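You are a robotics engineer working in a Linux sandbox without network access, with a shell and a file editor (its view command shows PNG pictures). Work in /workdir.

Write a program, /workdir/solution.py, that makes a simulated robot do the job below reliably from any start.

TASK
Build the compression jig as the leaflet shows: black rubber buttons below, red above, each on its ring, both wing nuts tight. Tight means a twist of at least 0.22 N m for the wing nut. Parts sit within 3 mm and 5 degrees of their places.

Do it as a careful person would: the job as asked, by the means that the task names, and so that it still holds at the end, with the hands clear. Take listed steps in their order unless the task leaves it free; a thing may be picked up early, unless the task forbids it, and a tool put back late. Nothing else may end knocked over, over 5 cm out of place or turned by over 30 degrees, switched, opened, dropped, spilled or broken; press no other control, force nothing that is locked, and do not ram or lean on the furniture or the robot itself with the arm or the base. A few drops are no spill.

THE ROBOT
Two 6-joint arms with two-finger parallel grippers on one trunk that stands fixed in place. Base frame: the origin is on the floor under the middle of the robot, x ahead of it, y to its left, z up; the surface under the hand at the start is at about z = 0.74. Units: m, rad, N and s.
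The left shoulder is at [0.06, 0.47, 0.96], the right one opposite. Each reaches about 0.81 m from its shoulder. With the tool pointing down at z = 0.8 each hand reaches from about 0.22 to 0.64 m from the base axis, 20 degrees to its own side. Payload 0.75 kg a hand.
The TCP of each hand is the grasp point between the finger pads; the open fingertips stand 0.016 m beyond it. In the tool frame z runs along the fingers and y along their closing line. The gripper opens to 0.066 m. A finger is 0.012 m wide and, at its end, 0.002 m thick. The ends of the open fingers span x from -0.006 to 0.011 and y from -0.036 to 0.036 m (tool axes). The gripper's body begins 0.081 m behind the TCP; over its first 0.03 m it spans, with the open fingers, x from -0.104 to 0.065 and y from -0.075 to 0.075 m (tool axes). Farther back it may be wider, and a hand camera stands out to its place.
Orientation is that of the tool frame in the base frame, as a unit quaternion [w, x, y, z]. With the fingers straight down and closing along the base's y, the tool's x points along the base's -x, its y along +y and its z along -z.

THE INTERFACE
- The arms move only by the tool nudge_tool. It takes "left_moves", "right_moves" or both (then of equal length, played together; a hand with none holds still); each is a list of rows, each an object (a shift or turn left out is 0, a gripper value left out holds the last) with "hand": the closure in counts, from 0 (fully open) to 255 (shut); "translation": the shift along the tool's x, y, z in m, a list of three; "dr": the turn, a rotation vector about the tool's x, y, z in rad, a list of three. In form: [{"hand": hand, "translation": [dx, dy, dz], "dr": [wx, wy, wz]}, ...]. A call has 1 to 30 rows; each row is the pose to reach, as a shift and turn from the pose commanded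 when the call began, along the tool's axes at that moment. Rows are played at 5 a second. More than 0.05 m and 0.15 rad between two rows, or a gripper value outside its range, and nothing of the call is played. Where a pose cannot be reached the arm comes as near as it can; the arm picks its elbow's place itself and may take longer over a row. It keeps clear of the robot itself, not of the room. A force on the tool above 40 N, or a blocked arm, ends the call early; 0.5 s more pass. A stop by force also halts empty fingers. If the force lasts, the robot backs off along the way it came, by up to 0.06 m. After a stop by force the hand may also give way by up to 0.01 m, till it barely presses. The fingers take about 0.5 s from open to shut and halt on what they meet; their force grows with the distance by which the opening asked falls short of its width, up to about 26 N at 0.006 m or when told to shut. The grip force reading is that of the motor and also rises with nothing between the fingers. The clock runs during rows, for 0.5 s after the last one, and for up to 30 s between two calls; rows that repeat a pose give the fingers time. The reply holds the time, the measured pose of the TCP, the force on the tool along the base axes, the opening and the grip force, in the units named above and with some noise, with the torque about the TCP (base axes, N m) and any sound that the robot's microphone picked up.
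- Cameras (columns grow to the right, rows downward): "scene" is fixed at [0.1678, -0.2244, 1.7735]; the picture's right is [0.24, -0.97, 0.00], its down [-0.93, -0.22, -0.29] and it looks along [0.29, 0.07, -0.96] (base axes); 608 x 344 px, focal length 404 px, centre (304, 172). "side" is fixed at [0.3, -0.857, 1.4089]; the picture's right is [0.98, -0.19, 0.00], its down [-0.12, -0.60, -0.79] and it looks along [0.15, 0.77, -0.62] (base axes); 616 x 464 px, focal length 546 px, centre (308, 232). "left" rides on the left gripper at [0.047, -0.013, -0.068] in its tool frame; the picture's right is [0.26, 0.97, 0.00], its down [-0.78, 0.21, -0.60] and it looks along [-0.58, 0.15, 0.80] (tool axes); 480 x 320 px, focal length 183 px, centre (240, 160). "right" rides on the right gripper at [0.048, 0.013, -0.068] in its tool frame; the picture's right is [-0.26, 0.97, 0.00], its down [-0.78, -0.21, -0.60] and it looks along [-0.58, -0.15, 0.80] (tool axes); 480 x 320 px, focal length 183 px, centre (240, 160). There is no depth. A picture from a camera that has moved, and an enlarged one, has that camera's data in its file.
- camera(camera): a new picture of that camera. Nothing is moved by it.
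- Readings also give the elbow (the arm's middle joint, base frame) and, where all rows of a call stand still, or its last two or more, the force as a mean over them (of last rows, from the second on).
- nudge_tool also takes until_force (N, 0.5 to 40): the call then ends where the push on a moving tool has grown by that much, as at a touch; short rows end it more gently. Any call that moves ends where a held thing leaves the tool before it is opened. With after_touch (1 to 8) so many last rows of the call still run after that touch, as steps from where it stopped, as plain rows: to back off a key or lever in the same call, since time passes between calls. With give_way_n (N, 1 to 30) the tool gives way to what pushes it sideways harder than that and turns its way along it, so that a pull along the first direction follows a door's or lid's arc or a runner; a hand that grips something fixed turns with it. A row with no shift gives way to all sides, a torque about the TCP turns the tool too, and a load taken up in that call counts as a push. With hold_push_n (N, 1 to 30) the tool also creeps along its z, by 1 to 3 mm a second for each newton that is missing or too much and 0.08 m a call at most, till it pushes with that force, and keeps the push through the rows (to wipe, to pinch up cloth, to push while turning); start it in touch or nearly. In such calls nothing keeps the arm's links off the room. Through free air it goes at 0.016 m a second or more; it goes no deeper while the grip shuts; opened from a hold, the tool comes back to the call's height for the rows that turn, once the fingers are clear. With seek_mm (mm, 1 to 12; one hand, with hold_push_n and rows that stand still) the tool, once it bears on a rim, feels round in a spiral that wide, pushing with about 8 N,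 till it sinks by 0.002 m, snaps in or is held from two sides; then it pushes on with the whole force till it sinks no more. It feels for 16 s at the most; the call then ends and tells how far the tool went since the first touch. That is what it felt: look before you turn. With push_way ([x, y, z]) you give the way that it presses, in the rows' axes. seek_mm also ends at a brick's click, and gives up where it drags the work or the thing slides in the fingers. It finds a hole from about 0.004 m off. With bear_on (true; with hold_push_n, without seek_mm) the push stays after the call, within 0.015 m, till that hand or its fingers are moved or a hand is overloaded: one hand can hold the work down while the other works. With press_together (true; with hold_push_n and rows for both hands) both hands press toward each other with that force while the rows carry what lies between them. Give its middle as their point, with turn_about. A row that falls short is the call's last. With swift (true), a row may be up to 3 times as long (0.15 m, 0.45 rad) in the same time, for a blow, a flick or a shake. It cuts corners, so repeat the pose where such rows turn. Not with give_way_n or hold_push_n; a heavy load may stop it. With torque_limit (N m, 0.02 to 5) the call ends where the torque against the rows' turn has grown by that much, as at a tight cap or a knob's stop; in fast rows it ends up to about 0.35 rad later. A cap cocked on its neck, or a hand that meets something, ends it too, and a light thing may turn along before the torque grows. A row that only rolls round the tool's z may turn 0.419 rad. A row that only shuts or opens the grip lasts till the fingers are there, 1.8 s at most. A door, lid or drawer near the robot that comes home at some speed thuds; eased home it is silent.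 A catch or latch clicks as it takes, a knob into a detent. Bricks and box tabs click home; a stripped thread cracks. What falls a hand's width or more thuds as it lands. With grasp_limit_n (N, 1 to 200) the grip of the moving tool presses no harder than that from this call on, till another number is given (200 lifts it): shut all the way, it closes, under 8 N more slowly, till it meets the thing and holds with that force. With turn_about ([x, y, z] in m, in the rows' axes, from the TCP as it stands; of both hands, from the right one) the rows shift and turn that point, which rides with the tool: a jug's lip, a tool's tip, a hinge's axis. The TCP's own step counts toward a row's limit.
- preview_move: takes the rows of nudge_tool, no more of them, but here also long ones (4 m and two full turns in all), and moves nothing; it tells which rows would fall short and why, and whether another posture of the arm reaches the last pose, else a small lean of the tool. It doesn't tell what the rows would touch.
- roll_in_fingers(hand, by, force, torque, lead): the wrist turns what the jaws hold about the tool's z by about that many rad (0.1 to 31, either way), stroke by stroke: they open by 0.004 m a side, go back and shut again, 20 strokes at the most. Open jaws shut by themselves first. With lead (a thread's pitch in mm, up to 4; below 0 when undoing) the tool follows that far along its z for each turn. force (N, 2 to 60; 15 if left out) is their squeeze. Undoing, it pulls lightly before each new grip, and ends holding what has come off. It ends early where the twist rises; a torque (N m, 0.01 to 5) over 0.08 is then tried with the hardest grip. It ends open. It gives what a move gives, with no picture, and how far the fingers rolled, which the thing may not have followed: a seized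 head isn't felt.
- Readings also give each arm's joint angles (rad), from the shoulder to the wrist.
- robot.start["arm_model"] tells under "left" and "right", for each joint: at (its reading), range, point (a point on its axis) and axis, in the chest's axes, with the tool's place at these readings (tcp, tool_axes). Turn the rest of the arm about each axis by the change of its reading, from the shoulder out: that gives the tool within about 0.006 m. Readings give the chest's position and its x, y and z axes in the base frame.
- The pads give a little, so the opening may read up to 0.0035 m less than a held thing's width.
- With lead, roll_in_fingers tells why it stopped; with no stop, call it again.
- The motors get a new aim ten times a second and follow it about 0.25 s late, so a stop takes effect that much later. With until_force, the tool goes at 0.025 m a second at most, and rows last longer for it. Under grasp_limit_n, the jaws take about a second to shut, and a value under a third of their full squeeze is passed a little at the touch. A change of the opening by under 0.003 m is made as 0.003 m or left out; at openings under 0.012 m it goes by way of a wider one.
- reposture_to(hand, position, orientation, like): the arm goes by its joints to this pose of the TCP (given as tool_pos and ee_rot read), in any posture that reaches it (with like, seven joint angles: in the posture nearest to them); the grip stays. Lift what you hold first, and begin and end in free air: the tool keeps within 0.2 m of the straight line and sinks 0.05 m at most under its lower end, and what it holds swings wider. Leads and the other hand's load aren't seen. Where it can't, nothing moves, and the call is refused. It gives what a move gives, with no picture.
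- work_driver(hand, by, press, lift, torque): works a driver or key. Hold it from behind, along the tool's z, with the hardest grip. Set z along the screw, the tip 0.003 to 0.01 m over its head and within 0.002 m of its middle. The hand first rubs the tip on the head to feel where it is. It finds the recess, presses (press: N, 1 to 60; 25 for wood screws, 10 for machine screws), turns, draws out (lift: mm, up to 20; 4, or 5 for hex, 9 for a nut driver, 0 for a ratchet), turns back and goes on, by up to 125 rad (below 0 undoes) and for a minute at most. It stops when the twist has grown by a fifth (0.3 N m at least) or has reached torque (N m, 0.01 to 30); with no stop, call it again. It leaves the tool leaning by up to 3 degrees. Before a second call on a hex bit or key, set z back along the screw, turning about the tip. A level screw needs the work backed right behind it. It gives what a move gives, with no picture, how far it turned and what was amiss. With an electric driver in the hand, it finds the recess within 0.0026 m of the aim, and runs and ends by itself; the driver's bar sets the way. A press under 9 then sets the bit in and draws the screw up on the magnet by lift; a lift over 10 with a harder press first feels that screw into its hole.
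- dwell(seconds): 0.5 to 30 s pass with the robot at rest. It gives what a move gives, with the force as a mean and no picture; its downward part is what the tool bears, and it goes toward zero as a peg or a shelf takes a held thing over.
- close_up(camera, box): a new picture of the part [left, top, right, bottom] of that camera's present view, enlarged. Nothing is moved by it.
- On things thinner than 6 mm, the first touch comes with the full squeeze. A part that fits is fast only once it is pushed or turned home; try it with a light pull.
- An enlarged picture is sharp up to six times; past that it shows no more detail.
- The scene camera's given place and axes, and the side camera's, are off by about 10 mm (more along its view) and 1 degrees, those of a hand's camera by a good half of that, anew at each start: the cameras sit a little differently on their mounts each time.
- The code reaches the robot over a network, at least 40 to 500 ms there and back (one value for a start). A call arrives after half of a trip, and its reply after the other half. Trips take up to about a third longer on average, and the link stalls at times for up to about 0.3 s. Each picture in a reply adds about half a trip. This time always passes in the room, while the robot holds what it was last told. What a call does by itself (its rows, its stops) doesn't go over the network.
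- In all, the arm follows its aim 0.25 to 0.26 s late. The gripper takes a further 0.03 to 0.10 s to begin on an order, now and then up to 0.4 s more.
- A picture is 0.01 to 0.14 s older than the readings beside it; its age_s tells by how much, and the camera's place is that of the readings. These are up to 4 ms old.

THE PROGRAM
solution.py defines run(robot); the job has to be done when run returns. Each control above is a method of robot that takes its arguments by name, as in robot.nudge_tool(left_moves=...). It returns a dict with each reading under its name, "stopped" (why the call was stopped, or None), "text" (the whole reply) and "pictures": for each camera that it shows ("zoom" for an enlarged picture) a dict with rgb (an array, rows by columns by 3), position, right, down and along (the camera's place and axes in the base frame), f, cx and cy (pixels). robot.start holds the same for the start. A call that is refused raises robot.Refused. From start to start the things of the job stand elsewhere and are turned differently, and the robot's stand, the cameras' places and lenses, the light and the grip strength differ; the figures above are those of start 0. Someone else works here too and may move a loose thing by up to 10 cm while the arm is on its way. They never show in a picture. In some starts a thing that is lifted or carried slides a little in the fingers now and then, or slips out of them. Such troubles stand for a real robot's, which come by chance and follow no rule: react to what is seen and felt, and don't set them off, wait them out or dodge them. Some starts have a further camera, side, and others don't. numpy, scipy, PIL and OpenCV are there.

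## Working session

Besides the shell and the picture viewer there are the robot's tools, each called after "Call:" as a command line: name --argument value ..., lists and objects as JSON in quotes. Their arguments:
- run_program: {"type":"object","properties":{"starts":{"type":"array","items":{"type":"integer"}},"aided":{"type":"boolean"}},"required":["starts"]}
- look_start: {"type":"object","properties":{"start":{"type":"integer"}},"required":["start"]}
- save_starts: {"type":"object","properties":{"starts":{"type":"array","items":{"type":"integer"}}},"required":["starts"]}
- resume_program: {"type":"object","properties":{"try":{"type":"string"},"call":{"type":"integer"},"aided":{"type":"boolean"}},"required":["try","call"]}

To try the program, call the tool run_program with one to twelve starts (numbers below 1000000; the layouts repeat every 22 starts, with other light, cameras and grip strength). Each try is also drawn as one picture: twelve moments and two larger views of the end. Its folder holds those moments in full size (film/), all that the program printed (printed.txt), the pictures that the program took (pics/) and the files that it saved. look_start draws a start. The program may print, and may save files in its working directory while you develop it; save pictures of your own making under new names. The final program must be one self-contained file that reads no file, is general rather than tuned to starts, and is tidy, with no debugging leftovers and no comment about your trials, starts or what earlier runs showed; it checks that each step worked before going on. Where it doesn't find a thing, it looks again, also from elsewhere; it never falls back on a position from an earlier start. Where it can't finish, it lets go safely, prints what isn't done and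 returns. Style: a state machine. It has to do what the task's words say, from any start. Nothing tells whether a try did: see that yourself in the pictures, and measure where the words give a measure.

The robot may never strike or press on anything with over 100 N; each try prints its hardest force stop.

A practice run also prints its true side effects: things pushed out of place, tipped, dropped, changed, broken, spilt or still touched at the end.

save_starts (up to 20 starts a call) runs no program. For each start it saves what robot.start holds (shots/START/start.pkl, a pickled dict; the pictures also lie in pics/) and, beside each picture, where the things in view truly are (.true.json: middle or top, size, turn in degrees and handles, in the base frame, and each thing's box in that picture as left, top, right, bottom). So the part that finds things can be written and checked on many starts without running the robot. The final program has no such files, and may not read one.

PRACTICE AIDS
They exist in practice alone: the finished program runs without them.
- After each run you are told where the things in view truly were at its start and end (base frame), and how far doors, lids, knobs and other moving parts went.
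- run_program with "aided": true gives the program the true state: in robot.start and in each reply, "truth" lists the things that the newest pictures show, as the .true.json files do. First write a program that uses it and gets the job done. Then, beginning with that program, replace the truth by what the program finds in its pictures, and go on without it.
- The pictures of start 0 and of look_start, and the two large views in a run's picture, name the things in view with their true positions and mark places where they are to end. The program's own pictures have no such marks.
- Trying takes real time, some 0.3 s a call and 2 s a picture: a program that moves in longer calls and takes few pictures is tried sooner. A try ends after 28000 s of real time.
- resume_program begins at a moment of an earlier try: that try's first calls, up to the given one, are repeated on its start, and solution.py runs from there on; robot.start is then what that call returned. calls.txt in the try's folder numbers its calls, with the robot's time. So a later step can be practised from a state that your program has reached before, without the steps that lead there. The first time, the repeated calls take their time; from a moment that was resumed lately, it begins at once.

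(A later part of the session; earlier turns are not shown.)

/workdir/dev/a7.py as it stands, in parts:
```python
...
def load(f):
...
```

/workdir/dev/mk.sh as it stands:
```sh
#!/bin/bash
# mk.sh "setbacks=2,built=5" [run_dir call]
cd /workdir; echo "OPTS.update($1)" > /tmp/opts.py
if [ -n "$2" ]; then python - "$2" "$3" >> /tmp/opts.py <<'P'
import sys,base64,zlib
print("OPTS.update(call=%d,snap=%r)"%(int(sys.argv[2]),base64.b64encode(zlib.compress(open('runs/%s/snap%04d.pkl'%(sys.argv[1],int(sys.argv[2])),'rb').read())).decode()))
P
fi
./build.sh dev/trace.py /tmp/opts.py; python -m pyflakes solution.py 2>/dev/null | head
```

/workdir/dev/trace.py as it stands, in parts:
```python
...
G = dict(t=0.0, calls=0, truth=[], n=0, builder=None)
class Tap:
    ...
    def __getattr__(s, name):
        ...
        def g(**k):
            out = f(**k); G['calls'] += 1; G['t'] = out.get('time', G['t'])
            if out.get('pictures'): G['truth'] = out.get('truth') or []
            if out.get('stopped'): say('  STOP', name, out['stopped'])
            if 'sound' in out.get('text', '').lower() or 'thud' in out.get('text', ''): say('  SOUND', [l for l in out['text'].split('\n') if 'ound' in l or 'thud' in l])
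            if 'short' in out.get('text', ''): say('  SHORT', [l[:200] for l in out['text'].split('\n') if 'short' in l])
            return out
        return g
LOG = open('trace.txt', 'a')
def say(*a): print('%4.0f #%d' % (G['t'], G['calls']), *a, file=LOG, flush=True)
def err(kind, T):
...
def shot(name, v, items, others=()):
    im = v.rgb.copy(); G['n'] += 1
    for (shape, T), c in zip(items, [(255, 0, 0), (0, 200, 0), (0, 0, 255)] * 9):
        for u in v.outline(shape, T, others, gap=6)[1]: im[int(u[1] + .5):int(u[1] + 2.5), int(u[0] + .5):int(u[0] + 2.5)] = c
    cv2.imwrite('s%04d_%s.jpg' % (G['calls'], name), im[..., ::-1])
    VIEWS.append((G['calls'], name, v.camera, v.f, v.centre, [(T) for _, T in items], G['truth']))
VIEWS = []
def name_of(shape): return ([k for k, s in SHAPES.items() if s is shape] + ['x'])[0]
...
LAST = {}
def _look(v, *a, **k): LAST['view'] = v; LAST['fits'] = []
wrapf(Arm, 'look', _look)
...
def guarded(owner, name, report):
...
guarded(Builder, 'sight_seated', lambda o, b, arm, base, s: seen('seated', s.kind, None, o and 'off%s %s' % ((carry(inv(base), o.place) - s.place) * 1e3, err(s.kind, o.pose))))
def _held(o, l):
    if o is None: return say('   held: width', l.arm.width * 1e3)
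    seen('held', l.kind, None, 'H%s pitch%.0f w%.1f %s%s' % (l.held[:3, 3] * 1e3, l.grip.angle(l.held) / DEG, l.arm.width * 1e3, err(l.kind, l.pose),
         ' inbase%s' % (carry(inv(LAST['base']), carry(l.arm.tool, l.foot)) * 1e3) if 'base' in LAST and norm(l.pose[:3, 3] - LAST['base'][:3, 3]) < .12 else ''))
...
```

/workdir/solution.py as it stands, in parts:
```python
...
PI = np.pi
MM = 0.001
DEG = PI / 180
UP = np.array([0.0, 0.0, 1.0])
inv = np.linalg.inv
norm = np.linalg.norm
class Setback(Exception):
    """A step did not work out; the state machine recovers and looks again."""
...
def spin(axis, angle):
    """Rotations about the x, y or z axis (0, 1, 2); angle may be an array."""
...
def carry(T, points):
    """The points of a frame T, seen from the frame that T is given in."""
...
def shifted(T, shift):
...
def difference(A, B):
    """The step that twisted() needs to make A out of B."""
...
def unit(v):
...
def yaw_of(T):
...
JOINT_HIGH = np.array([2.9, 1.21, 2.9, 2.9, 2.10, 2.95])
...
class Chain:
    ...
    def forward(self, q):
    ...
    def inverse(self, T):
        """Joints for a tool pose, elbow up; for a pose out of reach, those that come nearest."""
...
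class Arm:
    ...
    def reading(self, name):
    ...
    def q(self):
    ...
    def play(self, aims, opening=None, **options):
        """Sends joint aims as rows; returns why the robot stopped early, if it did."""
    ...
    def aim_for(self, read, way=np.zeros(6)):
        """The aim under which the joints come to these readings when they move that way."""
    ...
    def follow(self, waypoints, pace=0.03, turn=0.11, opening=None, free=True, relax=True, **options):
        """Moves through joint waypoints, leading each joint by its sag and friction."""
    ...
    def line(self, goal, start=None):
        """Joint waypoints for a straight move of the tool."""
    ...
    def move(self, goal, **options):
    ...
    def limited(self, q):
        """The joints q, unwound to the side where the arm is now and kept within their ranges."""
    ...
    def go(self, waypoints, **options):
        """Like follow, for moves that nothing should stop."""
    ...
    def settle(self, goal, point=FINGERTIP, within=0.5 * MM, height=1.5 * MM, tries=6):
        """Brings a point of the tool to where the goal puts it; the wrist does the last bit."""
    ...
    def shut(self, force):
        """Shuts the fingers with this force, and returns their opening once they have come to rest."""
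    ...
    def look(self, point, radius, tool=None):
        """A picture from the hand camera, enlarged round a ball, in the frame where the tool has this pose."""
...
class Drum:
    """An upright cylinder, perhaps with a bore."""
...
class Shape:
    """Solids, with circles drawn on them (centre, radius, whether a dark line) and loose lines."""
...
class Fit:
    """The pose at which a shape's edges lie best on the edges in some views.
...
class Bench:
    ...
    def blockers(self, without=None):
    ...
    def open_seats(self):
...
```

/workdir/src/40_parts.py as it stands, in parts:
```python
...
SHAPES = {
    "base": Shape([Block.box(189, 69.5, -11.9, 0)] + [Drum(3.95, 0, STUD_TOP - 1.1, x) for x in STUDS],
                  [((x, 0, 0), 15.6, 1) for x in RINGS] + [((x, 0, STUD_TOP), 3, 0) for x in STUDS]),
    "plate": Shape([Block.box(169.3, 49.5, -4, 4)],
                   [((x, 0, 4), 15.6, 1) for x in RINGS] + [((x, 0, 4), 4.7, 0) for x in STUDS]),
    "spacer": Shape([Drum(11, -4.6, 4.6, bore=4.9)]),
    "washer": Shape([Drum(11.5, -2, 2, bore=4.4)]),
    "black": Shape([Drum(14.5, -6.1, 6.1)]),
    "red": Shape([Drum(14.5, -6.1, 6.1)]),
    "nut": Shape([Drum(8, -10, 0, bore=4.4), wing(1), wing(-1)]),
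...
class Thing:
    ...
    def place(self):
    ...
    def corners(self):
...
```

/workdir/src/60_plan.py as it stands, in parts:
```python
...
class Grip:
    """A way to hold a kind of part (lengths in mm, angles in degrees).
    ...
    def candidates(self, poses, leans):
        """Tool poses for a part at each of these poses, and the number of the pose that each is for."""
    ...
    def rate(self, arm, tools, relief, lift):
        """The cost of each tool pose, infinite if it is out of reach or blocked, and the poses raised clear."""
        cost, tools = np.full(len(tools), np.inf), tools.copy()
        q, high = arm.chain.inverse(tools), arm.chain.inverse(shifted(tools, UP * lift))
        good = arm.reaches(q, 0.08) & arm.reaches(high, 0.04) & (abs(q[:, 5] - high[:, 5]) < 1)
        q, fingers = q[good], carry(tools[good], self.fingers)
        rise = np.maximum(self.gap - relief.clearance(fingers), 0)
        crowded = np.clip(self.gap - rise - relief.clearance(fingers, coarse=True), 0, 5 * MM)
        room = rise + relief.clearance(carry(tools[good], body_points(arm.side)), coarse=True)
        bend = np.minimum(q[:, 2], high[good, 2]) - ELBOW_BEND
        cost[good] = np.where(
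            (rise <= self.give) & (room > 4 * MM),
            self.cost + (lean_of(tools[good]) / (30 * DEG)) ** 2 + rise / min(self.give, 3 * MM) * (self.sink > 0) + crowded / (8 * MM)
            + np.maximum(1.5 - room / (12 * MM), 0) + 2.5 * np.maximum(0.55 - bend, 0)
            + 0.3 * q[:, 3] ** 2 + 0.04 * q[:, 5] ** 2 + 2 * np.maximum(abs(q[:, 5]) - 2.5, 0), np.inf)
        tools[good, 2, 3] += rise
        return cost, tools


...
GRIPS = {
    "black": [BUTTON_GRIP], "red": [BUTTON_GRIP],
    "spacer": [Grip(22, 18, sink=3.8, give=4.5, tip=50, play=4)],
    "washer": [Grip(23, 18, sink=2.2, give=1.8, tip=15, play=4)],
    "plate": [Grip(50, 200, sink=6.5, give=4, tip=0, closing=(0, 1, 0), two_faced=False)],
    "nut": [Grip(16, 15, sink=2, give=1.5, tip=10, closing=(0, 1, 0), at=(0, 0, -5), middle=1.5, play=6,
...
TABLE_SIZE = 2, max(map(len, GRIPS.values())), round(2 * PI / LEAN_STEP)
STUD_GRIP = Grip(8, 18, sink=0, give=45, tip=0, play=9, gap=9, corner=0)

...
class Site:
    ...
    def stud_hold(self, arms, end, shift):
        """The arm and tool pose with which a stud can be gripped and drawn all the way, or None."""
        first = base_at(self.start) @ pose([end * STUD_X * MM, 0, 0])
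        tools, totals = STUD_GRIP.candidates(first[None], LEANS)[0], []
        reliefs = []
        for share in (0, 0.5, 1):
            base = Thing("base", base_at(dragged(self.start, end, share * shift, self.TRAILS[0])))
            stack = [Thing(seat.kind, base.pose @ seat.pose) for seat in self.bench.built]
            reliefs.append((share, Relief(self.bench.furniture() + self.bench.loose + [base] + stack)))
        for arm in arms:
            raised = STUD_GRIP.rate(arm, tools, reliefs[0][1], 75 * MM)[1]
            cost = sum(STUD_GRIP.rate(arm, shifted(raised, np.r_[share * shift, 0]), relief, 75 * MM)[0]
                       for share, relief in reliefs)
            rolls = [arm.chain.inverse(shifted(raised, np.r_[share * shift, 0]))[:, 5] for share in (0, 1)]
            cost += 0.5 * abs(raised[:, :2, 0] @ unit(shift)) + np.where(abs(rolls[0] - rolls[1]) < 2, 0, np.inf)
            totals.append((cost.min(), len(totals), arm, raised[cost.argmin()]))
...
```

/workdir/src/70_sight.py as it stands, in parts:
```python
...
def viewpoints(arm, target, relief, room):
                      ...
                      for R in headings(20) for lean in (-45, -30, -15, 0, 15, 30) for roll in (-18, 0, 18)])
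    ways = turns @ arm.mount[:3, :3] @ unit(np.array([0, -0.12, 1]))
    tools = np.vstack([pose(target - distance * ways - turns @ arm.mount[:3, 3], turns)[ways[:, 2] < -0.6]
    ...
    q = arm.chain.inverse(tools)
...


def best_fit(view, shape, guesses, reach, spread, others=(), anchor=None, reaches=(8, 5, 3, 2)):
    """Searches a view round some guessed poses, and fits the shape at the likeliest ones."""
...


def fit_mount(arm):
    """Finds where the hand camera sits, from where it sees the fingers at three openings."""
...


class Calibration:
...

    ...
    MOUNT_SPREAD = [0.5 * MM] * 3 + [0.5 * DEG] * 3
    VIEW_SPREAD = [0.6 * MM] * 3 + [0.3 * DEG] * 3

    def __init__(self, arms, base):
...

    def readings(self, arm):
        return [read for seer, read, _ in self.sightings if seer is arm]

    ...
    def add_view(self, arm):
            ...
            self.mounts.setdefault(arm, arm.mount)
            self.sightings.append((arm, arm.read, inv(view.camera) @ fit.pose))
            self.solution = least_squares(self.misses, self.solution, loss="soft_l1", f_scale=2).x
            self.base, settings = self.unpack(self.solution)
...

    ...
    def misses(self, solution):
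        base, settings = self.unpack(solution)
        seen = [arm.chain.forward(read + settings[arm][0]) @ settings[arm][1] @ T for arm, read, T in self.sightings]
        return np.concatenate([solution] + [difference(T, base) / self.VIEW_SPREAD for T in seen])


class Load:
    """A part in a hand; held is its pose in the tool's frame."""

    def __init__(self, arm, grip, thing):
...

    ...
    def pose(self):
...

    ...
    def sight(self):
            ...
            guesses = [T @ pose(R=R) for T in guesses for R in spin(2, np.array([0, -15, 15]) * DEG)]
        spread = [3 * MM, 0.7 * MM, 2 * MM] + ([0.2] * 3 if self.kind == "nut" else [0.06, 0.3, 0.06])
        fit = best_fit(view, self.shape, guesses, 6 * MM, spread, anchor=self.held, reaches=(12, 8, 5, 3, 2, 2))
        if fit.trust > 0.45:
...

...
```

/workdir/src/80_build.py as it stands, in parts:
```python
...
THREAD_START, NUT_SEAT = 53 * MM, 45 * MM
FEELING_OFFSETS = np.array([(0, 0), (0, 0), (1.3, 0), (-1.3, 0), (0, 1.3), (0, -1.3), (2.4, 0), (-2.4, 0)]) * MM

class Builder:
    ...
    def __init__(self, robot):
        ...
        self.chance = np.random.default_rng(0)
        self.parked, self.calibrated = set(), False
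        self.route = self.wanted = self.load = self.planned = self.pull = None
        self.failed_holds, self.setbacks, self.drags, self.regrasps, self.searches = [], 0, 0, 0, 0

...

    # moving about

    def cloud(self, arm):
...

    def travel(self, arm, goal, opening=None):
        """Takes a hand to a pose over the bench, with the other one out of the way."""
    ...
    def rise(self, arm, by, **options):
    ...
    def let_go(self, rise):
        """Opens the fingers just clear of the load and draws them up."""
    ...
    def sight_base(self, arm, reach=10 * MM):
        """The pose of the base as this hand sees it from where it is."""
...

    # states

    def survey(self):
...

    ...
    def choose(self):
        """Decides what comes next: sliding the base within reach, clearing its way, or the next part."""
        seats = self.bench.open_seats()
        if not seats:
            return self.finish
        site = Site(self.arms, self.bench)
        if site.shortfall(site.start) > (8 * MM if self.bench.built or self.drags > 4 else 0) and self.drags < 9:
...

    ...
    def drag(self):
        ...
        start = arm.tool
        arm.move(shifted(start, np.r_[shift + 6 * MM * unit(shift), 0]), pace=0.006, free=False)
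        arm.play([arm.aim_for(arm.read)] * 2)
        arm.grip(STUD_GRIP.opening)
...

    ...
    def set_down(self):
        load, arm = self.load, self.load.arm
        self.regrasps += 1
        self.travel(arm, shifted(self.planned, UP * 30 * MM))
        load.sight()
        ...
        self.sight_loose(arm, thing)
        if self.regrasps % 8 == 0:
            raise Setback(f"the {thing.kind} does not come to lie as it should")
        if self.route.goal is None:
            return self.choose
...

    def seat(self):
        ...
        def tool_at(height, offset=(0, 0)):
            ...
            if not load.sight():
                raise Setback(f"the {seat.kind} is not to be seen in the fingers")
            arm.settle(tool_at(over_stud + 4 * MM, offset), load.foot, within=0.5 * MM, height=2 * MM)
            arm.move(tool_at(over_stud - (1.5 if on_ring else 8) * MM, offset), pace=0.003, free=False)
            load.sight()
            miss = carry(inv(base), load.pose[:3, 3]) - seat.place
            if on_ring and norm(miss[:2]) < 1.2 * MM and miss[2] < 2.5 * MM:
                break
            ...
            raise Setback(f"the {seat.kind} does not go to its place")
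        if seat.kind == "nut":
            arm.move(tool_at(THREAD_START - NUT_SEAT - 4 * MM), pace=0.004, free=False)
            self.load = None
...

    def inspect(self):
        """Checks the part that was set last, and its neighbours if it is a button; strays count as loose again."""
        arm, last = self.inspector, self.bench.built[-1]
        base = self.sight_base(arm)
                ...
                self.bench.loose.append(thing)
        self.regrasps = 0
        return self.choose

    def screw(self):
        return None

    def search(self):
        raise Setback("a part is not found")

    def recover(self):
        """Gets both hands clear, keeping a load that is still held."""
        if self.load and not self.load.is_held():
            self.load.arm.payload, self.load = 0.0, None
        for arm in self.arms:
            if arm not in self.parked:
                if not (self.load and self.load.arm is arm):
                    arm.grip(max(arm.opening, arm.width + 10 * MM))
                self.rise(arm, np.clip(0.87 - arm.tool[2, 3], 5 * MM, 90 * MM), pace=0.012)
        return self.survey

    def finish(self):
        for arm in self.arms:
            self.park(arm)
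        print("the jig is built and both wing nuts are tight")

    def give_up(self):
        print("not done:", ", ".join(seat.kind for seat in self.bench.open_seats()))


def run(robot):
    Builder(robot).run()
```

View /workdir/pics/m.png

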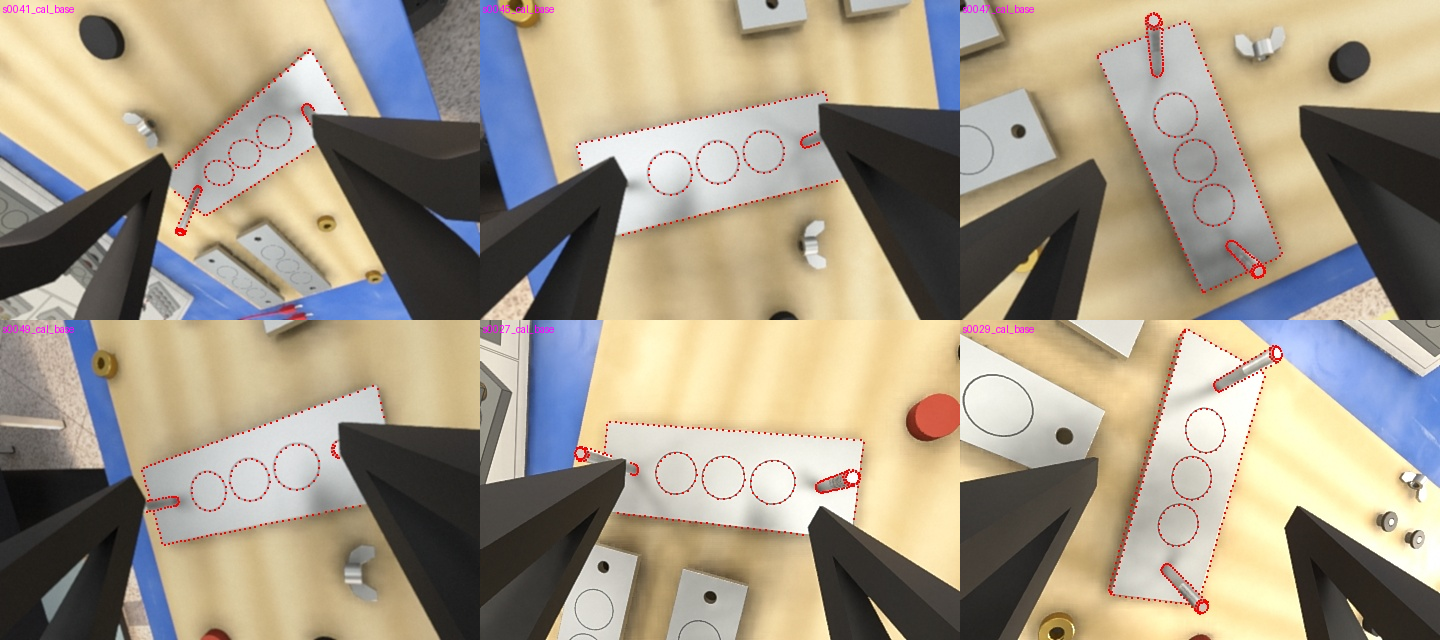

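```bash
cd /workdir; ls runs/018_start5/pics | sed -n '20,26p'; cat > dev/sub.py <<'E'
def sub(f,a,b):
    f='/workdir/'+f; s=open(f).read(); assert s.count(a)>=1,(f,a); open(f,'w').write(s.replace(a,b,1))
def between(f,a,b,new):
    f='/workdir/'+f; s=open(f).read(); i=s.index(a); j=s.index(b,i); open(f,'w').write(s[:i]+new+s[j:])
E
python - <<'E'
exec(open('/workdir/dev/sub.py').read())
f='src/70_sight.py'
sub(f,"unit(np.array([0, -0.12, 1]))","unit(np.array([0, -0.25, 1]))")
between(f,"def best_fit(","def fit_mount",'''def best_fit(view, shape, guesses, reach, spread, others=(), anchor=None, reaches=(8, 5, 3, 2), tries=3):
    """Searches a view round some guessed poses and fits the shape at the likeliest ones, and at the first guess."""
    found = view.search(shape, guesses, reach, others, level=False)[:tries]
    fits = [Fit([(view, shape, others)], T, spread, anchor, reaches) for T in guesses[:1] + [T for _, T in found]]
    return max(fits, key=lambda fit: fit.trust + 0.03 * (fit is fits[0]))


''')
sub(f,"    VIEW_SPREAD = [0.6 * MM] * 3 + [0.3 * DEG] * 3\n","    PLAY = np.diag([0.5 * MM] * 3 + [0.2 * DEG] * 3)\n")
sub(f,"for seer, read, _ in self.sightings","for seer, read, *_ in self.sightings")
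sub(f,"            self.sightings.append((arm, arm.read, inv(view.camera) @ fit.pose))\n","""            weights = inv(np.linalg.cholesky(4 * inv(fit.information) + self.PLAY ** 2))
            self.sightings.append((arm, arm.read, inv(view.camera) @ fit.pose, weights))
""")
between(f,"        seen = [arm.chain.forward","\n\nclass Load",'''        return np.concatenate([solution] + [
            weights @ difference(arm.chain.forward(read + settings[arm][0]) @ settings[arm][1] @ T, base)
            for arm, read, T, weights in self.sightings])
''')
sub(f,"[3 * MM, 0.7 * MM, 2 * MM]","[3 * MM, 0.5 * MM, 2 * MM]")
sub(f,"anchor=self.held, reaches=(12, 8, 5, 3, 2, 2))","anchor=self.held, reaches=(12, 8, 5, 3, 2, 2),\n                       tries=5)")
sub('src/40_parts.py','"black": Shape([Drum(14.5, -6.1, 6.1)]),\n    "red": Shape([Drum(14.5, -6.1, 6.1)]),','"black": Shape([Drum(14.25, -6, 6)]),\n    "red": Shape([Drum(14.25, -6, 6)]),')
f='src/60_plan.py'
sub(f,"+ 2 * np.maximum(abs(q[:, 5]) - 2.5, 0), np.inf)","+ 2 * np.maximum(abs(q[:, 5]) - 2.5, 0)\n            + 15 * np.maximum(q[:, 1] - JOINT_HIGH[1] + 0.12, 0), np.inf)")
sub(f,"STUD_GRIP = Grip(8, 18,","STUD_GRIP = Grip(8, 200,")
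sub(f,"cost += 0.5 * abs(raised","cost += 1.5 * abs(raised")
f='src/80_build.py'
sub(f,"        arm.move(shifted(start, np.r_[shift + 6 * MM * unit(shift), 0]), pace=0.006, free=False)\n","        arm.follow(arm.limited(arm.line(shifted(start, np.r_[shift + 5 * MM * unit(shift), 0]))), pace=0.006, free=False)\n")
between(f,'''        if seat.kind == "nut":
            arm.move(tool_at(THREAD''','''    def inspect(self):''','''        rest = (THREAD_START - NUT_SEAT) * (seat.kind == "nut")
        if not on_ring:
            arm.move(tool_at(rest - 2 * MM), pace=0.006, free=False)
        if seat.kind == "nut":
            seat.pose = pose(seat.place + UP * rest, spin(2, yaw_of(inv(base) @ load.pose)))
        self.let_go(over_stud - rest + (45 if on_ring else 20) * MM)
        self.bench.built.append(seat)
        self.worker = arm
        return self.inspect

''')
sub(f,"arm, last = self.inspector,","arm, last = self.worker,")
sub(f,'''        self.regrasps = 0
        return self.choose

    def screw(self):
        return None
''','''        self.regrasps = 0
        return self.choose

    def screw(self):
        """Runs a nut down its stud in half turns, and tightens it."""
        seat = self.slack_nuts()[0]
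        hub, base = GRIPS["nut"][0], self.bench.base.pose

        def hold(arm, nut):
            """The grip on the hub from which the wrist has half a turn before it."""
            tools = hub.candidates(nut[None], np.zeros(1))[0]
            return tools[abs(arm.chain.sign * arm.chain.inverse(tools)[:, 5] - STROKE_START).argmin()]

        arm = min(self.arms, key=lambda arm: norm(arm.chain.shoulder - carry(base, seat.place)))
        self.travel(arm, shifted(hold(arm, base @ seat.pose), UP * 32 * MM), CLEAR_OF_WINGS)
        base = self.sight_base(arm)
        nut = self.sight_nut(arm, base, seat)
        arm.move(hold(arm, nut), pace=0.008)
        for _ in range(MOST_STROKES):
            nut = self.sight_nut(arm, base, seat)
            tool = hold(arm, nut)
            arm.settle(tool, within=1.0 * MM, height=1.2 * MM, tries=3)
            if not -5 * MM < arm.shut(hub.force) - hub.width < 3 * MM:
                raise Setback("the hub of the nut is not between the fingers")
            height = seat.corners[:, 2].min()
            start = arm.tool
            stopped = self.stroke(arm, nut, base, slow=height < NUT_SEAT + 2.5 * MM)
            seat.pose = seat.pose @ pose(R=spin(2, yaw_of(arm.tool) - yaw_of(start)))
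            arm.play([arm.aim_for(arm.read)] * 3, CLEAR_OF_WINGS)
            if stopped and "torque" in stopped and height < NUT_SEAT + 2.5 * MM:
                self.rise(arm, 35 * MM, pace=0.014)
                self.tight.append(seat)
                return self.choose
            nut = pose(nut[:3, 3], base[:3, :3] @ seat.pose[:3, :3])
            arm.go(arm.limited(self.arc(arm, nut, base, arm.chain.inverse(hold(arm, nut))[5] - arm.q[5])), turn=0.35)
        raise Setback("the nut does not come tight")

    @staticmethod
    def arc(arm, nut, base, roll, sink=0.0):
        """Joint waypoints that turn the hand about a nut's axis by this angle of its last joint."""
        axis, start = pose(nut[:3, 3], base[:3, :3]), arm.tool
        angles = np.linspace(0, -arm.chain.sign * roll, int(abs(roll) / 0.3) + 2)[1:]
        return arm.chain.inverse(axis @ pose(-UP * sink, spin(2, angles)) @ inv(axis) @ start)

    def stroke(self, arm, nut, base, slow):
        """Turns the held nut clockwise; returns why the robot stopped early, if it did."""
        roll = arm.chain.sign * (STROKE_START + PI) - arm.q[5]
        return arm.follow(arm.limited(self.arc(arm, nut, base, roll, 1.5 * MM)), turn=0.06 if slow else 0.3,
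                          free=False, relax=False, torque_limit=TIGHTENING_TORQUE)
''')
sub(f,'''    # states
''','''    def sight_nut(self, arm, base, seat):
        """The pose of a nut on its stud; its seat is updated with the height and turn that are seen."""
        guess = base @ seat.pose
        view = arm.look(guess[:3, 3], 28 * MM)
        turns = np.r_[0, -12, 12, -24, 24, 40:141:15] * DEG
        guesses = [guess @ pose(UP * rise * MM, R) for rise in (0, -4, -8) for R in spin(2, turns)]
        fit = best_fit(view, seat.shape, guesses, 4 * MM, [2 * MM, 2 * MM, 3 * MM, DEG, DEG, 0.3],
                       [(SHAPES["base"], base)], reaches=(10, 6, 4, 3, 2))
        if fit.trust < 0.45:
            raise Setback("the nut is not to be seen on its stud")
        seen = inv(base) @ fit.pose
        seat.pose = pose([*seat.place[:2], seen[2, 3]], spin(2, yaw_of(seen)))
        return pose(fit.pose[:3, 3], base[:3, :3] @ seat.pose[:3, :3])

    def slack_nuts(self):
        return [seat for seat in self.bench.built if seat.kind == "nut" and seat not in self.tight]

    # states
''')
sub(f,'''        seats = self.bench.open_seats()
        if not seats:''','''        seats = self.bench.open_seats()
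        if not seats and self.slack_nuts():
            return self.screw
        if not seats:''')
sub(f,"FEELING_OFFSETS =","CLEAR_OF_WINGS, STROKE_START, MOST_STROKES, TIGHTENING_TORQUE = 50 * MM, -PI / 2, 22, 0.3\nFEELING_OFFSETS =")
sub(f,"self.parked, self.calibrated = set(), False","self.parked, self.calibrated, self.tight = set(), False, []")
sub(f,'''                raise Setback(f"the {seat.kind} is not to be seen in the fingers")
''','''                raise Setback(f"the {seat.kind} is not to be seen in the fingers")
            if norm(difference(tool_at(0), self.planned)[3:]) > 12 * DEG:
                self.rise(arm, 30 * MM, pace=0.012)
                self.note("the part keeps swinging in the fingers")
                return self.deliver
''')
sub(f,'''        if self.regrasps % 8 == 0:
            raise Setback(f"the {thing.kind} does not come to lie as it should")
''','''        self.note(f"the {thing.kind} does not come to lie as it should")
''')
sub(f,"        self.regrasps += 1\n","")
sub(f,'''    # moving about
''','''    def note(self, trouble):
        """Counts a step that has to be repeated; too many of them for one part are a setback."""
        self.repeats += 1
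        if self.repeats % 8 == 0:
            raise Setback(trouble)

    # moving about
''')
sub(f,"self.drags, self.regrasps,","self.drags, self.repeats,")
sub(f,"        self.regrasps = 0\n","        self.repeats = 0\n")
f='dev/trace.py'
sub(f,"            if out.get('pictures'): G","""            for h in ('left', 'right'):
                if h + '_moves' in k or k.get('hand') == h:
                    r = lambda n, m=1, d=2: (np.array(out[h + '_' + n]) * m).round(d).tolist()
                    print(G['calls'], '%.1f' % G['t'], h[0], len(k.get(h + '_moves', [])), 'p', r('tool_pos', 1e3, 1), 'F', r('wrist_force'), 'T', r('wrist_torque'), 'w', r('grip_width', 1e3), 'q', r('joint angles', 1, 3), (out['stopped'] or '')[:90], file=FULL, flush=True)
            if out.get('pictures'): G""")
sub(f,"LOG = open('trace.txt', 'a')","LOG, FULL = open('trace.txt', 'a'), open('full.txt', 'a')")
sub(f,"[(T) for _, T in items], G['truth']))","[(T) for _, T in items], G['truth'], [(name_of(s), T) for s, T in others], v.blockers[0][1], LAST['width'], LAST.get('base')))")
sub(f,"def _look(v, *a, **k): LAST","def _look(v, arm, *a, **k): LAST['width'] = arm.width; LAST")
sub(f,"def _held(o, l):","guarded(Builder, 'sight_nut', lambda o, b, arm, base, s: seen('nut', 'nut', None, o is not None and 'foot %.1f inbase%s yaw%.0f %s' % (s.corners[:, 2].min() * 1e3, carry(inv(base), o[:3, 3]) * 1e3, yaw_of(s.pose) / DEG, err('nut', o))))\nwrapf(Builder, 'stroke', lambda o, b, arm, *a, **k: say('   stroke', k, 'Tz', arm.reading('wrist_torque')[2], 'F', arm.reading('wrist_force'), 'q6 %.2f lag %.3f' % (arm.q[5], arm.aim[5] - arm.read[5]), 'w%.1f' % (arm.width * 1e3)))\ndef _held(o, l):")
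E
dev/mk.sh "setbacks=3"; (cd /tmp; python -c "exec(open('/workdir/solution.py').read())")
```

```text
012_zoom.png
013_zoom.json
013_zoom.png
014_zoom.json
014_zoom.png
015_zoom.json
015_zoom.png
2125 solution.py
```

Call:
run_program --starts '[5,0,1,4]' --aided true

```text
start 5: the program ran to its end; ended at 816 s after 451 calls; force stops 2, the hardest at 40 N; side effects: jig base is still touched; jig black1 is still touched; picture: runs/019_start5/film.png
truly, at the start (base frame, m): compression jig base middle [0.453, -0.033, 0.79], turned 1.0 degrees; brass spacer middle [0.343, 0.097, 0.757], turned -71.0 degrees; brass spacer middle [0.432, 0.251, 0.757], turned -111.0 degrees; black rubber button middle [0.479, -0.179, 0.758], turned -113.0 degrees; black rubber button middle [0.624, -0.068, 0.758], turned -144.0 degrees; black rubber button middle [0.356, -0.243, 0.758], turned -164.0 degrees; pressure plate middle [0.515, 0.14, 0.766], turned -90.0 degrees; brass spacer middle [0.436, 0.108, 0.757], turned -23.0 degrees; brass spacer middle [0.391, 0.243, 0.757], turned 17.0 degrees; red rubber button middle [0.382, -0.17, 0.758], turned -105.0 degrees; red rubber button middle [0.548, -0.449, 0.753], turned -72.0 degrees; red rubber button middle [0.368, -0.376, 0.758], turned 100.0 degrees; pressure plate middle [0.6, 0.14, 0.766], turned -90.0 degrees; thick washer middle [0.58, -0.25, 0.762], turned -90.0 degrees; thick washer middle [0.58, -0.31, 0.762], turned -90.0 degrees; wing nut middle [0.515, -0.114, 0.76], turned 82.0 degrees
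truly, at the end (base frame, m): compression jig base middle [0.371, -0.043, 0.79], turned 1.0 degrees; brass spacer middle [0.441, -0.041, 0.769], turned -67.0 degrees; brass spacer middle [0.433, 0.252, 0.757], turned -111.0 degrees; black rubber button middle [0.377, -0.043, 0.77], turned -109.0 degrees; black rubber button middle [0.336, -0.041, 0.776], turned -5.0 degrees; black rubber button middle [0.32, -0.003, 0.754], turned -179.0 degrees; pressure plate middle [0.516, 0.141, 0.766], turned -90.0 degrees; brass spacer middle [0.436, 0.109, 0.757], turned -23.0 degrees; brass spacer middle [0.302, -0.044, 0.769], turned -2.0 degrees; red rubber button middle [0.382, -0.169, 0.758], turned -105.0 degrees; red rubber button middle [0.548, -0.449, 0.753], turned -74.0 degrees; red rubber button middle [0.368, -0.375, 0.758], turned 99.0 degrees; pressure plate middle [0.601, 0.141, 0.766], turned -90.0 degrees; thick washer middle [0.58, -0.249, 0.762], turned -90.0 degrees; thick washer middle [0.58, -0.309, 0.762], turned -90.0 degrees; wing nut middle [0.516, -0.11, 0.76], turned 82.0 degrees
setback in seat: the right arm was stopped: stopped in row 5 (right hand): the force on the tool passed its limit at 40 N (the readings are from after the stop); the commanded pose is now the measured one
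setback in seat: the right arm was stopped: stopped in row 5 (right hand): the force on the tool passed its limit at 40 N (the readings are from after the stop); the commanded pose is now the measured one
setback in seat: the black does not go to its place
setback in seat: the black is not to be seen in the fingers

start 0: the program ran to its end; ended at 501 s after 332 calls; force stops 1, the hardest at 43 N; side effects: jig base is still touched; jig black0 is still touched; picture: runs/019_start0/film.png
truly, at the start (base frame, m): compression jig base middle [0.527, -0.017, 0.79], turned 8.0 degrees; brass spacer middle [0.393, 0.028, 0.757], turned -55.0 degrees; brass spacer middle [0.378, 0.099, 0.757], turned 107.0 degrees; black rubber button middle [0.375, -0.142, 0.758], turned 116.0 degrees; black rubber button middle [0.471, -0.302, 0.758], turned 59.0 degrees; black rubber button middle [0.655, -0.447, 0.754], turned 48.0 degrees; pressure plate middle [0.515, 0.14, 0.766], turned -90.0 degrees; brass spacer middle [0.378, 0.174, 0.757], turned -151.0 degrees; brass spacer middle [0.448, 0.183, 0.757], turned -54.0 degrees; red rubber button middle [0.396, -0.089, 0.758], turned 52.0 degrees; red rubber button middle [0.548, -0.435, 0.758], turned -60.0 degrees; red rubber button middle [0.498, -0.456, 0.754], turned -180.0 degrees; pressure plate middle [0.6, 0.14, 0.766], turned -90.0 degrees; thick washer middle [0.58, -0.25, 0.762], turned -90.0 degrees; thick washer middle [0.58, -0.31, 0.762], turned -90.0 degrees; wing nut middle [0.633, -0.271, 0.76], turned -115.0 degrees
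truly, at the end (base frame, m): compression jig base middle [0.375, -0.037, 0.79], turned 3.0 degrees; brass spacer middle [0.444, -0.034, 0.769], turned -53.0 degrees; brass spacer middle [0.378, 0.1, 0.757], turned 107.0 degrees; black rubber button middle [0.339, -0.041, 0.775], turned 40.0 degrees; black rubber button middle [0.346, -0.01, 0.77], turned 64.0 degrees; black rubber button middle [0.655, -0.447, 0.754], turned 49.0 degrees; pressure plate middle [0.515, 0.14, 0.766], turned -90.0 degrees; brass spacer middle [0.378, 0.175, 0.757], turned -151.0 degrees; brass spacer middle [0.306, -0.041, 0.769], turned -83.0 degrees; red rubber button middle [0.52, -0.18, 0.758], turned 51.0 degrees; red rubber button middle [0.548, -0.435, 0.758], turned -60.0 degrees; red rubber button middle [0.498, -0.456, 0.754], turned -180.0 degrees; pressure plate middle [0.6, 0.14, 0.766], turned -90.0 degrees; thick washer middle [0.58, -0.25, 0.762], turned -90.0 degrees; thick washer middle [0.58, -0.31, 0.762], turned -90.0 degrees; wing nut middle [0.633, -0.27, 0.76], turned -115.0 degrees
setback in fetch: the black is not where it was
setback in fetch: the black is not where it was
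setback in seat: the right arm was stopped: stopped in row 5 (right hand): the force on the tool passed its limit at 43 N (the readings are from after the stop); the commanded pose is now the measured one
setback in seat: the black does not go to its place

start 1: the program ran to its end; ended at 733 s after 461 calls; force stops 0; side effects: none; picture: runs/019_start1/film.png
truly, at the start (base frame, m): compression jig base middle [0.515, -0.09, 0.79], turned -90.0 degrees; brass spacer middle [0.601, 0.024, 0.757], turned 104.0 degrees; brass spacer middle [0.429, 0.096, 0.757], turned -104.0 degrees; black rubber button middle [0.445, -0.137, 0.758], turned 55.0 degrees; black rubber button middle [0.365, -0.215, 0.758], turned -131.0 degrees; black rubber button middle [0.428, -0.447, 0.754], turned -48.0 degrees; pressure plate middle [0.515, 0.14, 0.766], turned -90.0 degrees; brass spacer middle [0.412, 0.159, 0.757], turned -52.0 degrees; brass spacer middle [0.398, 0.225, 0.757], turned 171.0 degrees; red rubber button middle [0.477, -0.234, 0.758], turned 25.0 degrees; red rubber button middle [0.345, -0.353, 0.758], turned 97.0 degrees; red rubber button middle [0.625, -0.383, 0.758], turned -93.0 degrees; pressure plate middle [0.6, 0.14, 0.766], turned -90.0 degrees; thick washer middle [0.58, -0.25, 0.762], turned -90.0 degrees; thick washer middle [0.58, -0.31, 0.762], turned -90.0 degrees; wing nut middle [0.624, -0.23, 0.76], turned -80.0 degrees
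truly, at the end (base frame, m): compression jig base middle [0.418, -0.064, 0.79], turned -52.0 degrees; brass spacer middle [0.601, 0.024, 0.757], turned 104.0 degrees; brass spacer middle [0.461, -0.119, 0.769], turned -114.0 degrees; black rubber button middle [0.439, -0.093, 0.77], turned 41.0 degrees; black rubber button middle [0.419, -0.063, 0.77], turned -161.0 degrees; black rubber button middle [0.396, -0.033, 0.77], turned 138.0 degrees; pressure plate middle [0.419, -0.063, 0.817], turned -53.0 degrees; brass spacer middle [0.376, -0.009, 0.769], turned -68.0 degrees; brass spacer middle [0.398, 0.225, 0.757], turned 171.0 degrees; red rubber button middle [0.477, -0.234, 0.758], turned 25.0 degrees; red rubber button middle [0.345, -0.353, 0.758], turned 97.0 degrees; red rubber button middle [0.625, -0.383, 0.758], turned -93.0 degrees; pressure plate middle [0.6, 0.14, 0.766], turned -90.0 degrees; thick washer middle [0.58, -0.25, 0.762], turned -90.0 degrees; thick washer middle [0.58, -0.31, 0.762], turned -90.0 degrees; wing nut middle [0.623, -0.227, 0.76], turned -80.0 degrees
setback in fetch: the black is not where it was
setback in inspect: the black is not to be seen on its seat
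setback in seat: the plate does not go to its place
setback in inspect: the base is not where it was

start 4: the program ran to its end; ended at 303 s after 185 calls; force stops 0; side effects: none; picture: runs/019_start4/film.png
truly, at the start (base frame, m): compression jig base middle [0.558, -0.015, 0.79], turned -174.0 degrees; brass spacer middle [0.364, 0.124, 0.757], turned -93.0 degrees; brass spacer middle [0.397, 0.24, 0.757], turned -95.0 degrees; black rubber button middle [0.429, 0.035, 0.758], turned -85.0 degrees; black rubber button middle [0.475, -0.339, 0.758], turned 12.0 degrees; black rubber button middle [0.634, -0.196, 0.758], turned -130.0 degrees; pressure plate middle [0.515, 0.24, 0.766], turned -90.0 degrees; brass spacer middle [0.45, 0.211, 0.757], turned 71.0 degrees; brass spacer middle [0.451, 0.346, 0.757], turned -24.0 degrees; red rubber button middle [0.392, -0.125, 0.758], turned 24.0 degrees; red rubber button middle [0.359, -0.066, 0.758], turned -179.0 degrees; red rubber button middle [0.552, -0.302, 0.758], turned -90.0 degrees; pressure plate middle [0.6, 0.24, 0.766], turned -90.0 degrees; thick washer middle [0.58, -0.15, 0.762], turned -90.0 degrees; thick washer middle [0.58, -0.21, 0.762], turned -90.0 degrees; wing nut middle [0.534, -0.172, 0.76], turned -44.0 degrees
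truly, at the end (base frame, m): compression jig base middle [0.374, -0.047, 0.79], turned 177.0 degrees; brass spacer middle [0.364, 0.124, 0.757], turned -93.0 degrees; brass spacer middle [0.397, 0.24, 0.757], turned -95.0 degrees; black rubber button middle [0.429, 0.035, 0.758], turned -85.0 degrees; black rubber button middle [0.475, -0.339, 0.758], turned 12.0 degrees; black rubber button middle [0.634, -0.196, 0.758], turned -130.0 degrees; pressure plate middle [0.515, 0.24, 0.766], turned -90.0 degrees; brass spacer middle [0.445, -0.051, 0.769], turned 70.0 degrees; brass spacer middle [0.304, -0.044, 0.769], turned -99.0 degrees; red rubber button middle [0.392, -0.125, 0.758], turned 24.0 degrees; red rubber button middle [0.468, -0.258, 0.758], turned -179.0 degrees; red rubber button middle [0.552, -0.302, 0.758], turned -90.0 degrees; pressure plate middle [0.6, 0.24, 0.766], turned -90.0 degrees; thick washer middle [0.58, -0.15, 0.762], turned -90.0 degrees; thick washer middle [0.58, -0.21, 0.762], turned -90.0 degrees; wing nut middle [0.536, -0.173, 0.76], turned -43.0 degrees
setback in set_down: the red is not where it was
setback in fetch: the black is not where it was
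setback in fetch: the black is not where it was
setback in fetch: the black is not where it was
```

```bash
cd /workdir; for s in 4 0 1 5; do echo == $s; grep -B3 '!!' runs/019_start$s/trace.txt | cut -c1-170; done; ls runs/019_start4/*loose*
```

```text
== 4
 102 #60 SET_DOWN
 102 #60     lean0 q [ 0.5  0.7  1.6 -0.   0.9 -0. ]
 106 #62    held red trust0.81 H[3.9 0.1 9.5] pitch0 w27.0 err[3.7 3.4 1.4] tilt1/0
 114 #68 !! SETBACK the red is not where it was
--
 262 #159    seated spacer trust0.88 off[ 0.5 -0.   0.1] err[ 4.2  2.9 -1.2] tilt1/0
 262 #159 CHOOSE black
 262 #159 FETCH
 265 #161 !! SETBACK the black is not where it was
--
 275 #171    survey 14 [('red', [613.0, 397.0, 755.0], 82), ('nut', [631.0, 102.0, 760.0], 90), ('nut', [538.0, -171.0, 760.0], 90)] base [377.2 -43.4  -3. ]
 275 #171 CHOOSE black
 275 #171 FETCH
 285 #173 !! SETBACK the black is not where it was
--
 293 #183    survey 14 [('red', [613.0, 397.0, 755.0], 82), ('nut', [631.0, 102.0, 760.0], 89), ('nut', [538.0, -171.0, 760.0], 88)] base [377.2 -43.6  -2.9]
 293 #183 CHOOSE black
 293 #183 FETCH
 303 #185 !! SETBACK the black is not where it was
== 0
 231 #138    seated spacer trust0.88 off[-0.3 -0.  -0.3] err[-6.9 -1.2 -0.5] tilt1/0
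 231 #138 CHOOSE black
 231 #138 FETCH
 234 #140 !! SETBACK the black is not where it was
--
 289 #181    seated black trust0.89 off[-1.2 -1.3  0.4] err[-7.1  0.6  1.7] tilt2/0
 289 #181 CHOOSE black
 289 #181 FETCH
 292 #183 !! SETBACK the black is not where it was
--
 367 #232    held black trust0.83 H[4.  0.6 6. ] pitch31 w27.0 err[-6.2 -0.   1. ] tilt4/5 inbase[-29.9   6.   14.6]
 368 #234    held black trust0.76 H[4.  0.5 5.6] pitch33 w27.3 err[-6.2  0.6  1.4] tilt2/9 inbase[-29.2   5.6  15.9]
 374 #237   STOP nudge_tool stopped in row 5 (right hand): the force on the tool passed its limit at 43 N (the readings are from after the stop); the commanded pose is no
 374 #237 !! SETBACK the right arm was stopped: stopped in row 5 (right hand): the force on the tool passed its limit at 43 N (the readings are from after the stop); the 
--
 490 #324    held black trust0.75 H[3.6 0.7 6.1] pitch34 w27.0 err[-5.4  0.2  0.3] tilt2/11 inbase[-35.3  -1.1   5. ]
 499 #330    settled [ 0.8 -1.4  1.3  0.7  1.1  0. ]
 501 #332    held black trust0.63 H[3.8 0.5 5.5] pitch34 w26.8 err[-5.2 -0.1  1.8] tilt2/12 inbase[-35.3  -1.2   5.6]
 501 #332 !! SETBACK the black does not go to its place
== 1
  93 #51    cal base trust0.82 right off[  9.4   8.2  -9.7 -30.9  -0.5 -55.2] mount[-4.  -2.5  9.2] res2.0 err[ 2.1 -2.2] yaw-0.2
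  93 #51 CHOOSE spacer
  93 #51 FETCH
  97 #53 !! SETBACK the black is not where it was
--
 518 #325    seated black trust0.00 [436.  -84.4 768.3] err[ 3.  -0.4 -1.7] tilt0/0
 518 #326    seated black trust0.42 [414.8 -55.9 768.6] err[ 1.8 -1.9 -1.4] tilt1/0
 518 #327    seated black trust0.10 [391.7 -27.3 768.9] err[ 1.7 -1.3 -1.1] tilt2/0
 518 #327 !! SETBACK the black is not to be seen on its seat
--
 675 #431    held plate trust0.92 H[ 5.4 -0.2  9.1] pitch-14 w49.9 err[ 2.7 -2.4 -0.2] tilt1/1 inbase[-2.8 -2.3 72.6]
 684 #436    settled [ 0.4  0.2  0.3 -0.2  0.5  0.1]
 686 #438    held plate trust0.90 H[ 5.4 -0.2  9.1] pitch-14 w49.9 err[ 2.2 -1.7  0.2] tilt0/0 inbase[-4.3 -2.  63. ]
 686 #438 !! SETBACK the plate does not go to its place
--
 722 #455    settled [ 0.2  0.4 -1.4  0.2  0.1  0. ]
 725 #457    held plate trust0.93 H[ 5.4 -0.2  9.2] pitch-21 w49.9 err[ 2.3 -1.8 -0.1] tilt7/7 inbase[ 0.4 -0.4 57. ]
 733 #460 INSPECT
 733 #461 !! SETBACK the base is not where it was
== 5
 487 #265    held black trust0.48 H[4.3 0.3 4.9] pitch-7 w27.7 err[-9.1 -0.7 -0.4] tilt1/1 inbase[-35.7   1.8  11.6]
 498 #271    settled [ 1.7  2.3  7.5 -0.1 -0.8  0. ]
 500 #272   STOP nudge_tool stopped in row 5 (right hand): the force on the tool passed its limit at 40 N (the readings are from after the stop); the commanded pose is no
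 500 #272 !! SETBACK the right arm was stopped: stopped in row 5 (right hand): the force on the tool passed its limit at 40 N (the readings are from after the stop); the 
--
 533 #286    held black trust0.76 H[ 4.  -0.1  5.3] pitch-5 w27.5 err[-8.4 -1.   0. ] tilt8/9 inbase[-40.8 -13.1   6.1]
 533 #287    base base trust0.85 [362.3 -46.3 764.3] err[-8.7 -1.3] yaw0.7
 536 #288   STOP nudge_tool stopped in row 5 (right hand): the force on the tool passed its limit at 40 N (the readings are from after the stop); the commanded pose is no
 536 #288 !! SETBACK the right arm was stopped: stopped in row 5 (right hand): the force on the tool passed its limit at 40 N (the readings are from after the stop); the 
--
 681 #375    held black trust0.49 H[4.2 0.4 4.9] pitch-5 w27.4 err[-9.7 -0.6  0.1] tilt0/0 inbase[-34.1   1.    5.4]
 692 #381    settled [ 2.1  1.   0.9  0.3  1.3 -0.1]
 694 #383    held black trust0.52 H[4.  0.2 5.2] pitch-5 w27.2 err[-9.4 -0.4 -0.6] tilt1/0 inbase[-33.8   1.3   4.7]
 694 #383 !! SETBACK the black does not go to its place
--
 811 #447    settled [-0.5  2.4  3.2 -0.5 -0.8  0.1]
 813 #449    held black trust0.50 H[ 4.7 -0.2  4. ] pitch-6 w27.2 err[-9.7 -1.1  1.2] tilt1/3 inbase[-35.7   2.6   6.4]
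 815 #451    held black trust0.43 H[ 4.7 -0.2  4. ] pitch-6 w27.4 err[-9.7 -1.4  1.3] tilt1/2 inbase[-35.7   2.4   6.5]
 815 #451 !! SETBACK the black is not to be seen in the fingers
runs/019_start4/s0052_loose_red.jpg
runs/019_start4/s0068_loose_red.jpg
runs/019_start4/s0103_loose_spacer.jpg
runs/019_start4/s0130_loose_spacer.jpg
runs/019_start4/s0161_loose_black.jpg
runs/019_start4/s0173_loose_black.jpg
runs/019_start4/s0185_loose_black.jpg
```

```bash
cd /workdir; python mont.py 4 0.8 runs/019_start4/s0{068,161,173}* runs/019_start0/s0{140,183,232}* runs/019_start1/s0{053,327,438,461}* runs/019_start5/s0{265,383}*; grep -A1 '!!' runs/019_start4/trace.txt | grep loose | cut -c1-150;  awk '$2=="#183",$2=="#234"' runs/019_start0/trace.txt | cut -c1-150 | grep -v settled
```

```text
 114 #68    loose red trust0.31 [ 467.9 -253.3  766.7] err[-0.1  4.7  8.7] tilt86/0
 265 #161    loose black trust0.44 [433.4  36.1 759.3] err[4.4 1.1 1.3] tilt1/0
 285 #173    loose black trust0.31 [ 482.6 -337.8  753.2] err[ 7.6  1.2 -4.8] tilt16/0
 303 #185    loose black trust0.34 [ 482.5 -337.6  752.6] err[ 7.5  1.4 -5.4] tilt16/0
 292 #183 !! SETBACK the black is not where it was
 292 #183    loose black trust0.48 [328.  -40.  776.2] err[-10.    2.    6.2] tilt89/0
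 292 #183 RECOVER
 296 #185 SURVEY
 301 #193    survey 14 [('red', [488.0, -458.0, 754.0], 89), ('black', [646.0, -451.0, 753.0], 45), ('nut', [513.0, -230.0, 760.0], 88), ('nut', [624.
 301 #193 CHOOSE black
 301 #193 FETCH
 312 #195    loose black trust0.87 [ 367.2 -141.7  758.8] err[-7.8  0.3  0.8] tilt2/0
 312 #195    take black right grip 0 lean0 q [0.8 0.6 1.7 0.  0.9 0.6]
 322 #201    shut w27.0 miss [-0.  -0.6 -0.6]
 324 #203    held black trust0.89 H[2.9 0.1 9.1] pitch1 w27.0 err[-7.1  0.1  0.6] tilt1/1 inbase[  -6.5 -104.6   22.4]
 324 #203 SEAT
 324 #203     lean0 q [1.  0.8 1.3 0.  1.  0.2]
 327 #205    held black trust0.78 H[3.5 0.4 9. ] pitch11 w27.0 err[-7.6 -0.   1.5] tilt12/0 inbase[-36.7  -2.6  36.4]
 327 #206    base base trust0.81 [367.6 -38.9 765. ] err[-7.4  0.1] yaw-0.3
 329 #208    held black trust0.80 H[3.2 0.8 6.7] pitch39 w27.0 err[-6.7  1.2  2.7] tilt28/6 inbase[-29.3   2.4  15.3]
 331 #209 SEAT
 331 #209     lean35 q [0.8 0.7 1.6 0.8 0.9 1.2]
 336 #211    held black trust0.75 H[4.6 0.6 6.8] pitch16 w27.0 err[-6.1  0.9  2.3] tilt20/28 inbase[-39.5  -0.2  34.5]
 336 #212    base base trust0.75 [368.3 -38.6 765.2] err[-6.7  0.4] yaw-0.2
 339 #214    held black trust0.86 H[4.  0.9 5.8] pitch30 w27.3 err[-6.8 -0.2  1.4] tilt17/4 inbase[-34.6   2.4  14.2]
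 352 #222    held black trust0.82 H[4.7 0.1 5.9] pitch23 w27.0 err[-6.4  0.4  1.2] tilt10/8 inbase[-31.4   6.1  15.9]
 354 #224    held black trust0.89 H[4.1 0.5 6.3] pitch27 w27.0 err[-6.7  0.4  1.2] tilt7/3 inbase[-32.1   5.5  13.8]
 367 #232    held black trust0.83 H[4.  0.6 6. ] pitch31 w27.0 err[-6.2 -0.   1. ] tilt4/5 inbase[-29.9   6.   14.6]
 368 #234    held black trust0.76 H[4.  0.5 5.6] pitch33 w27.3 err[-6.2  0.6  1.4] tilt2/9 inbase[-29.2   5.6  15.9]
```

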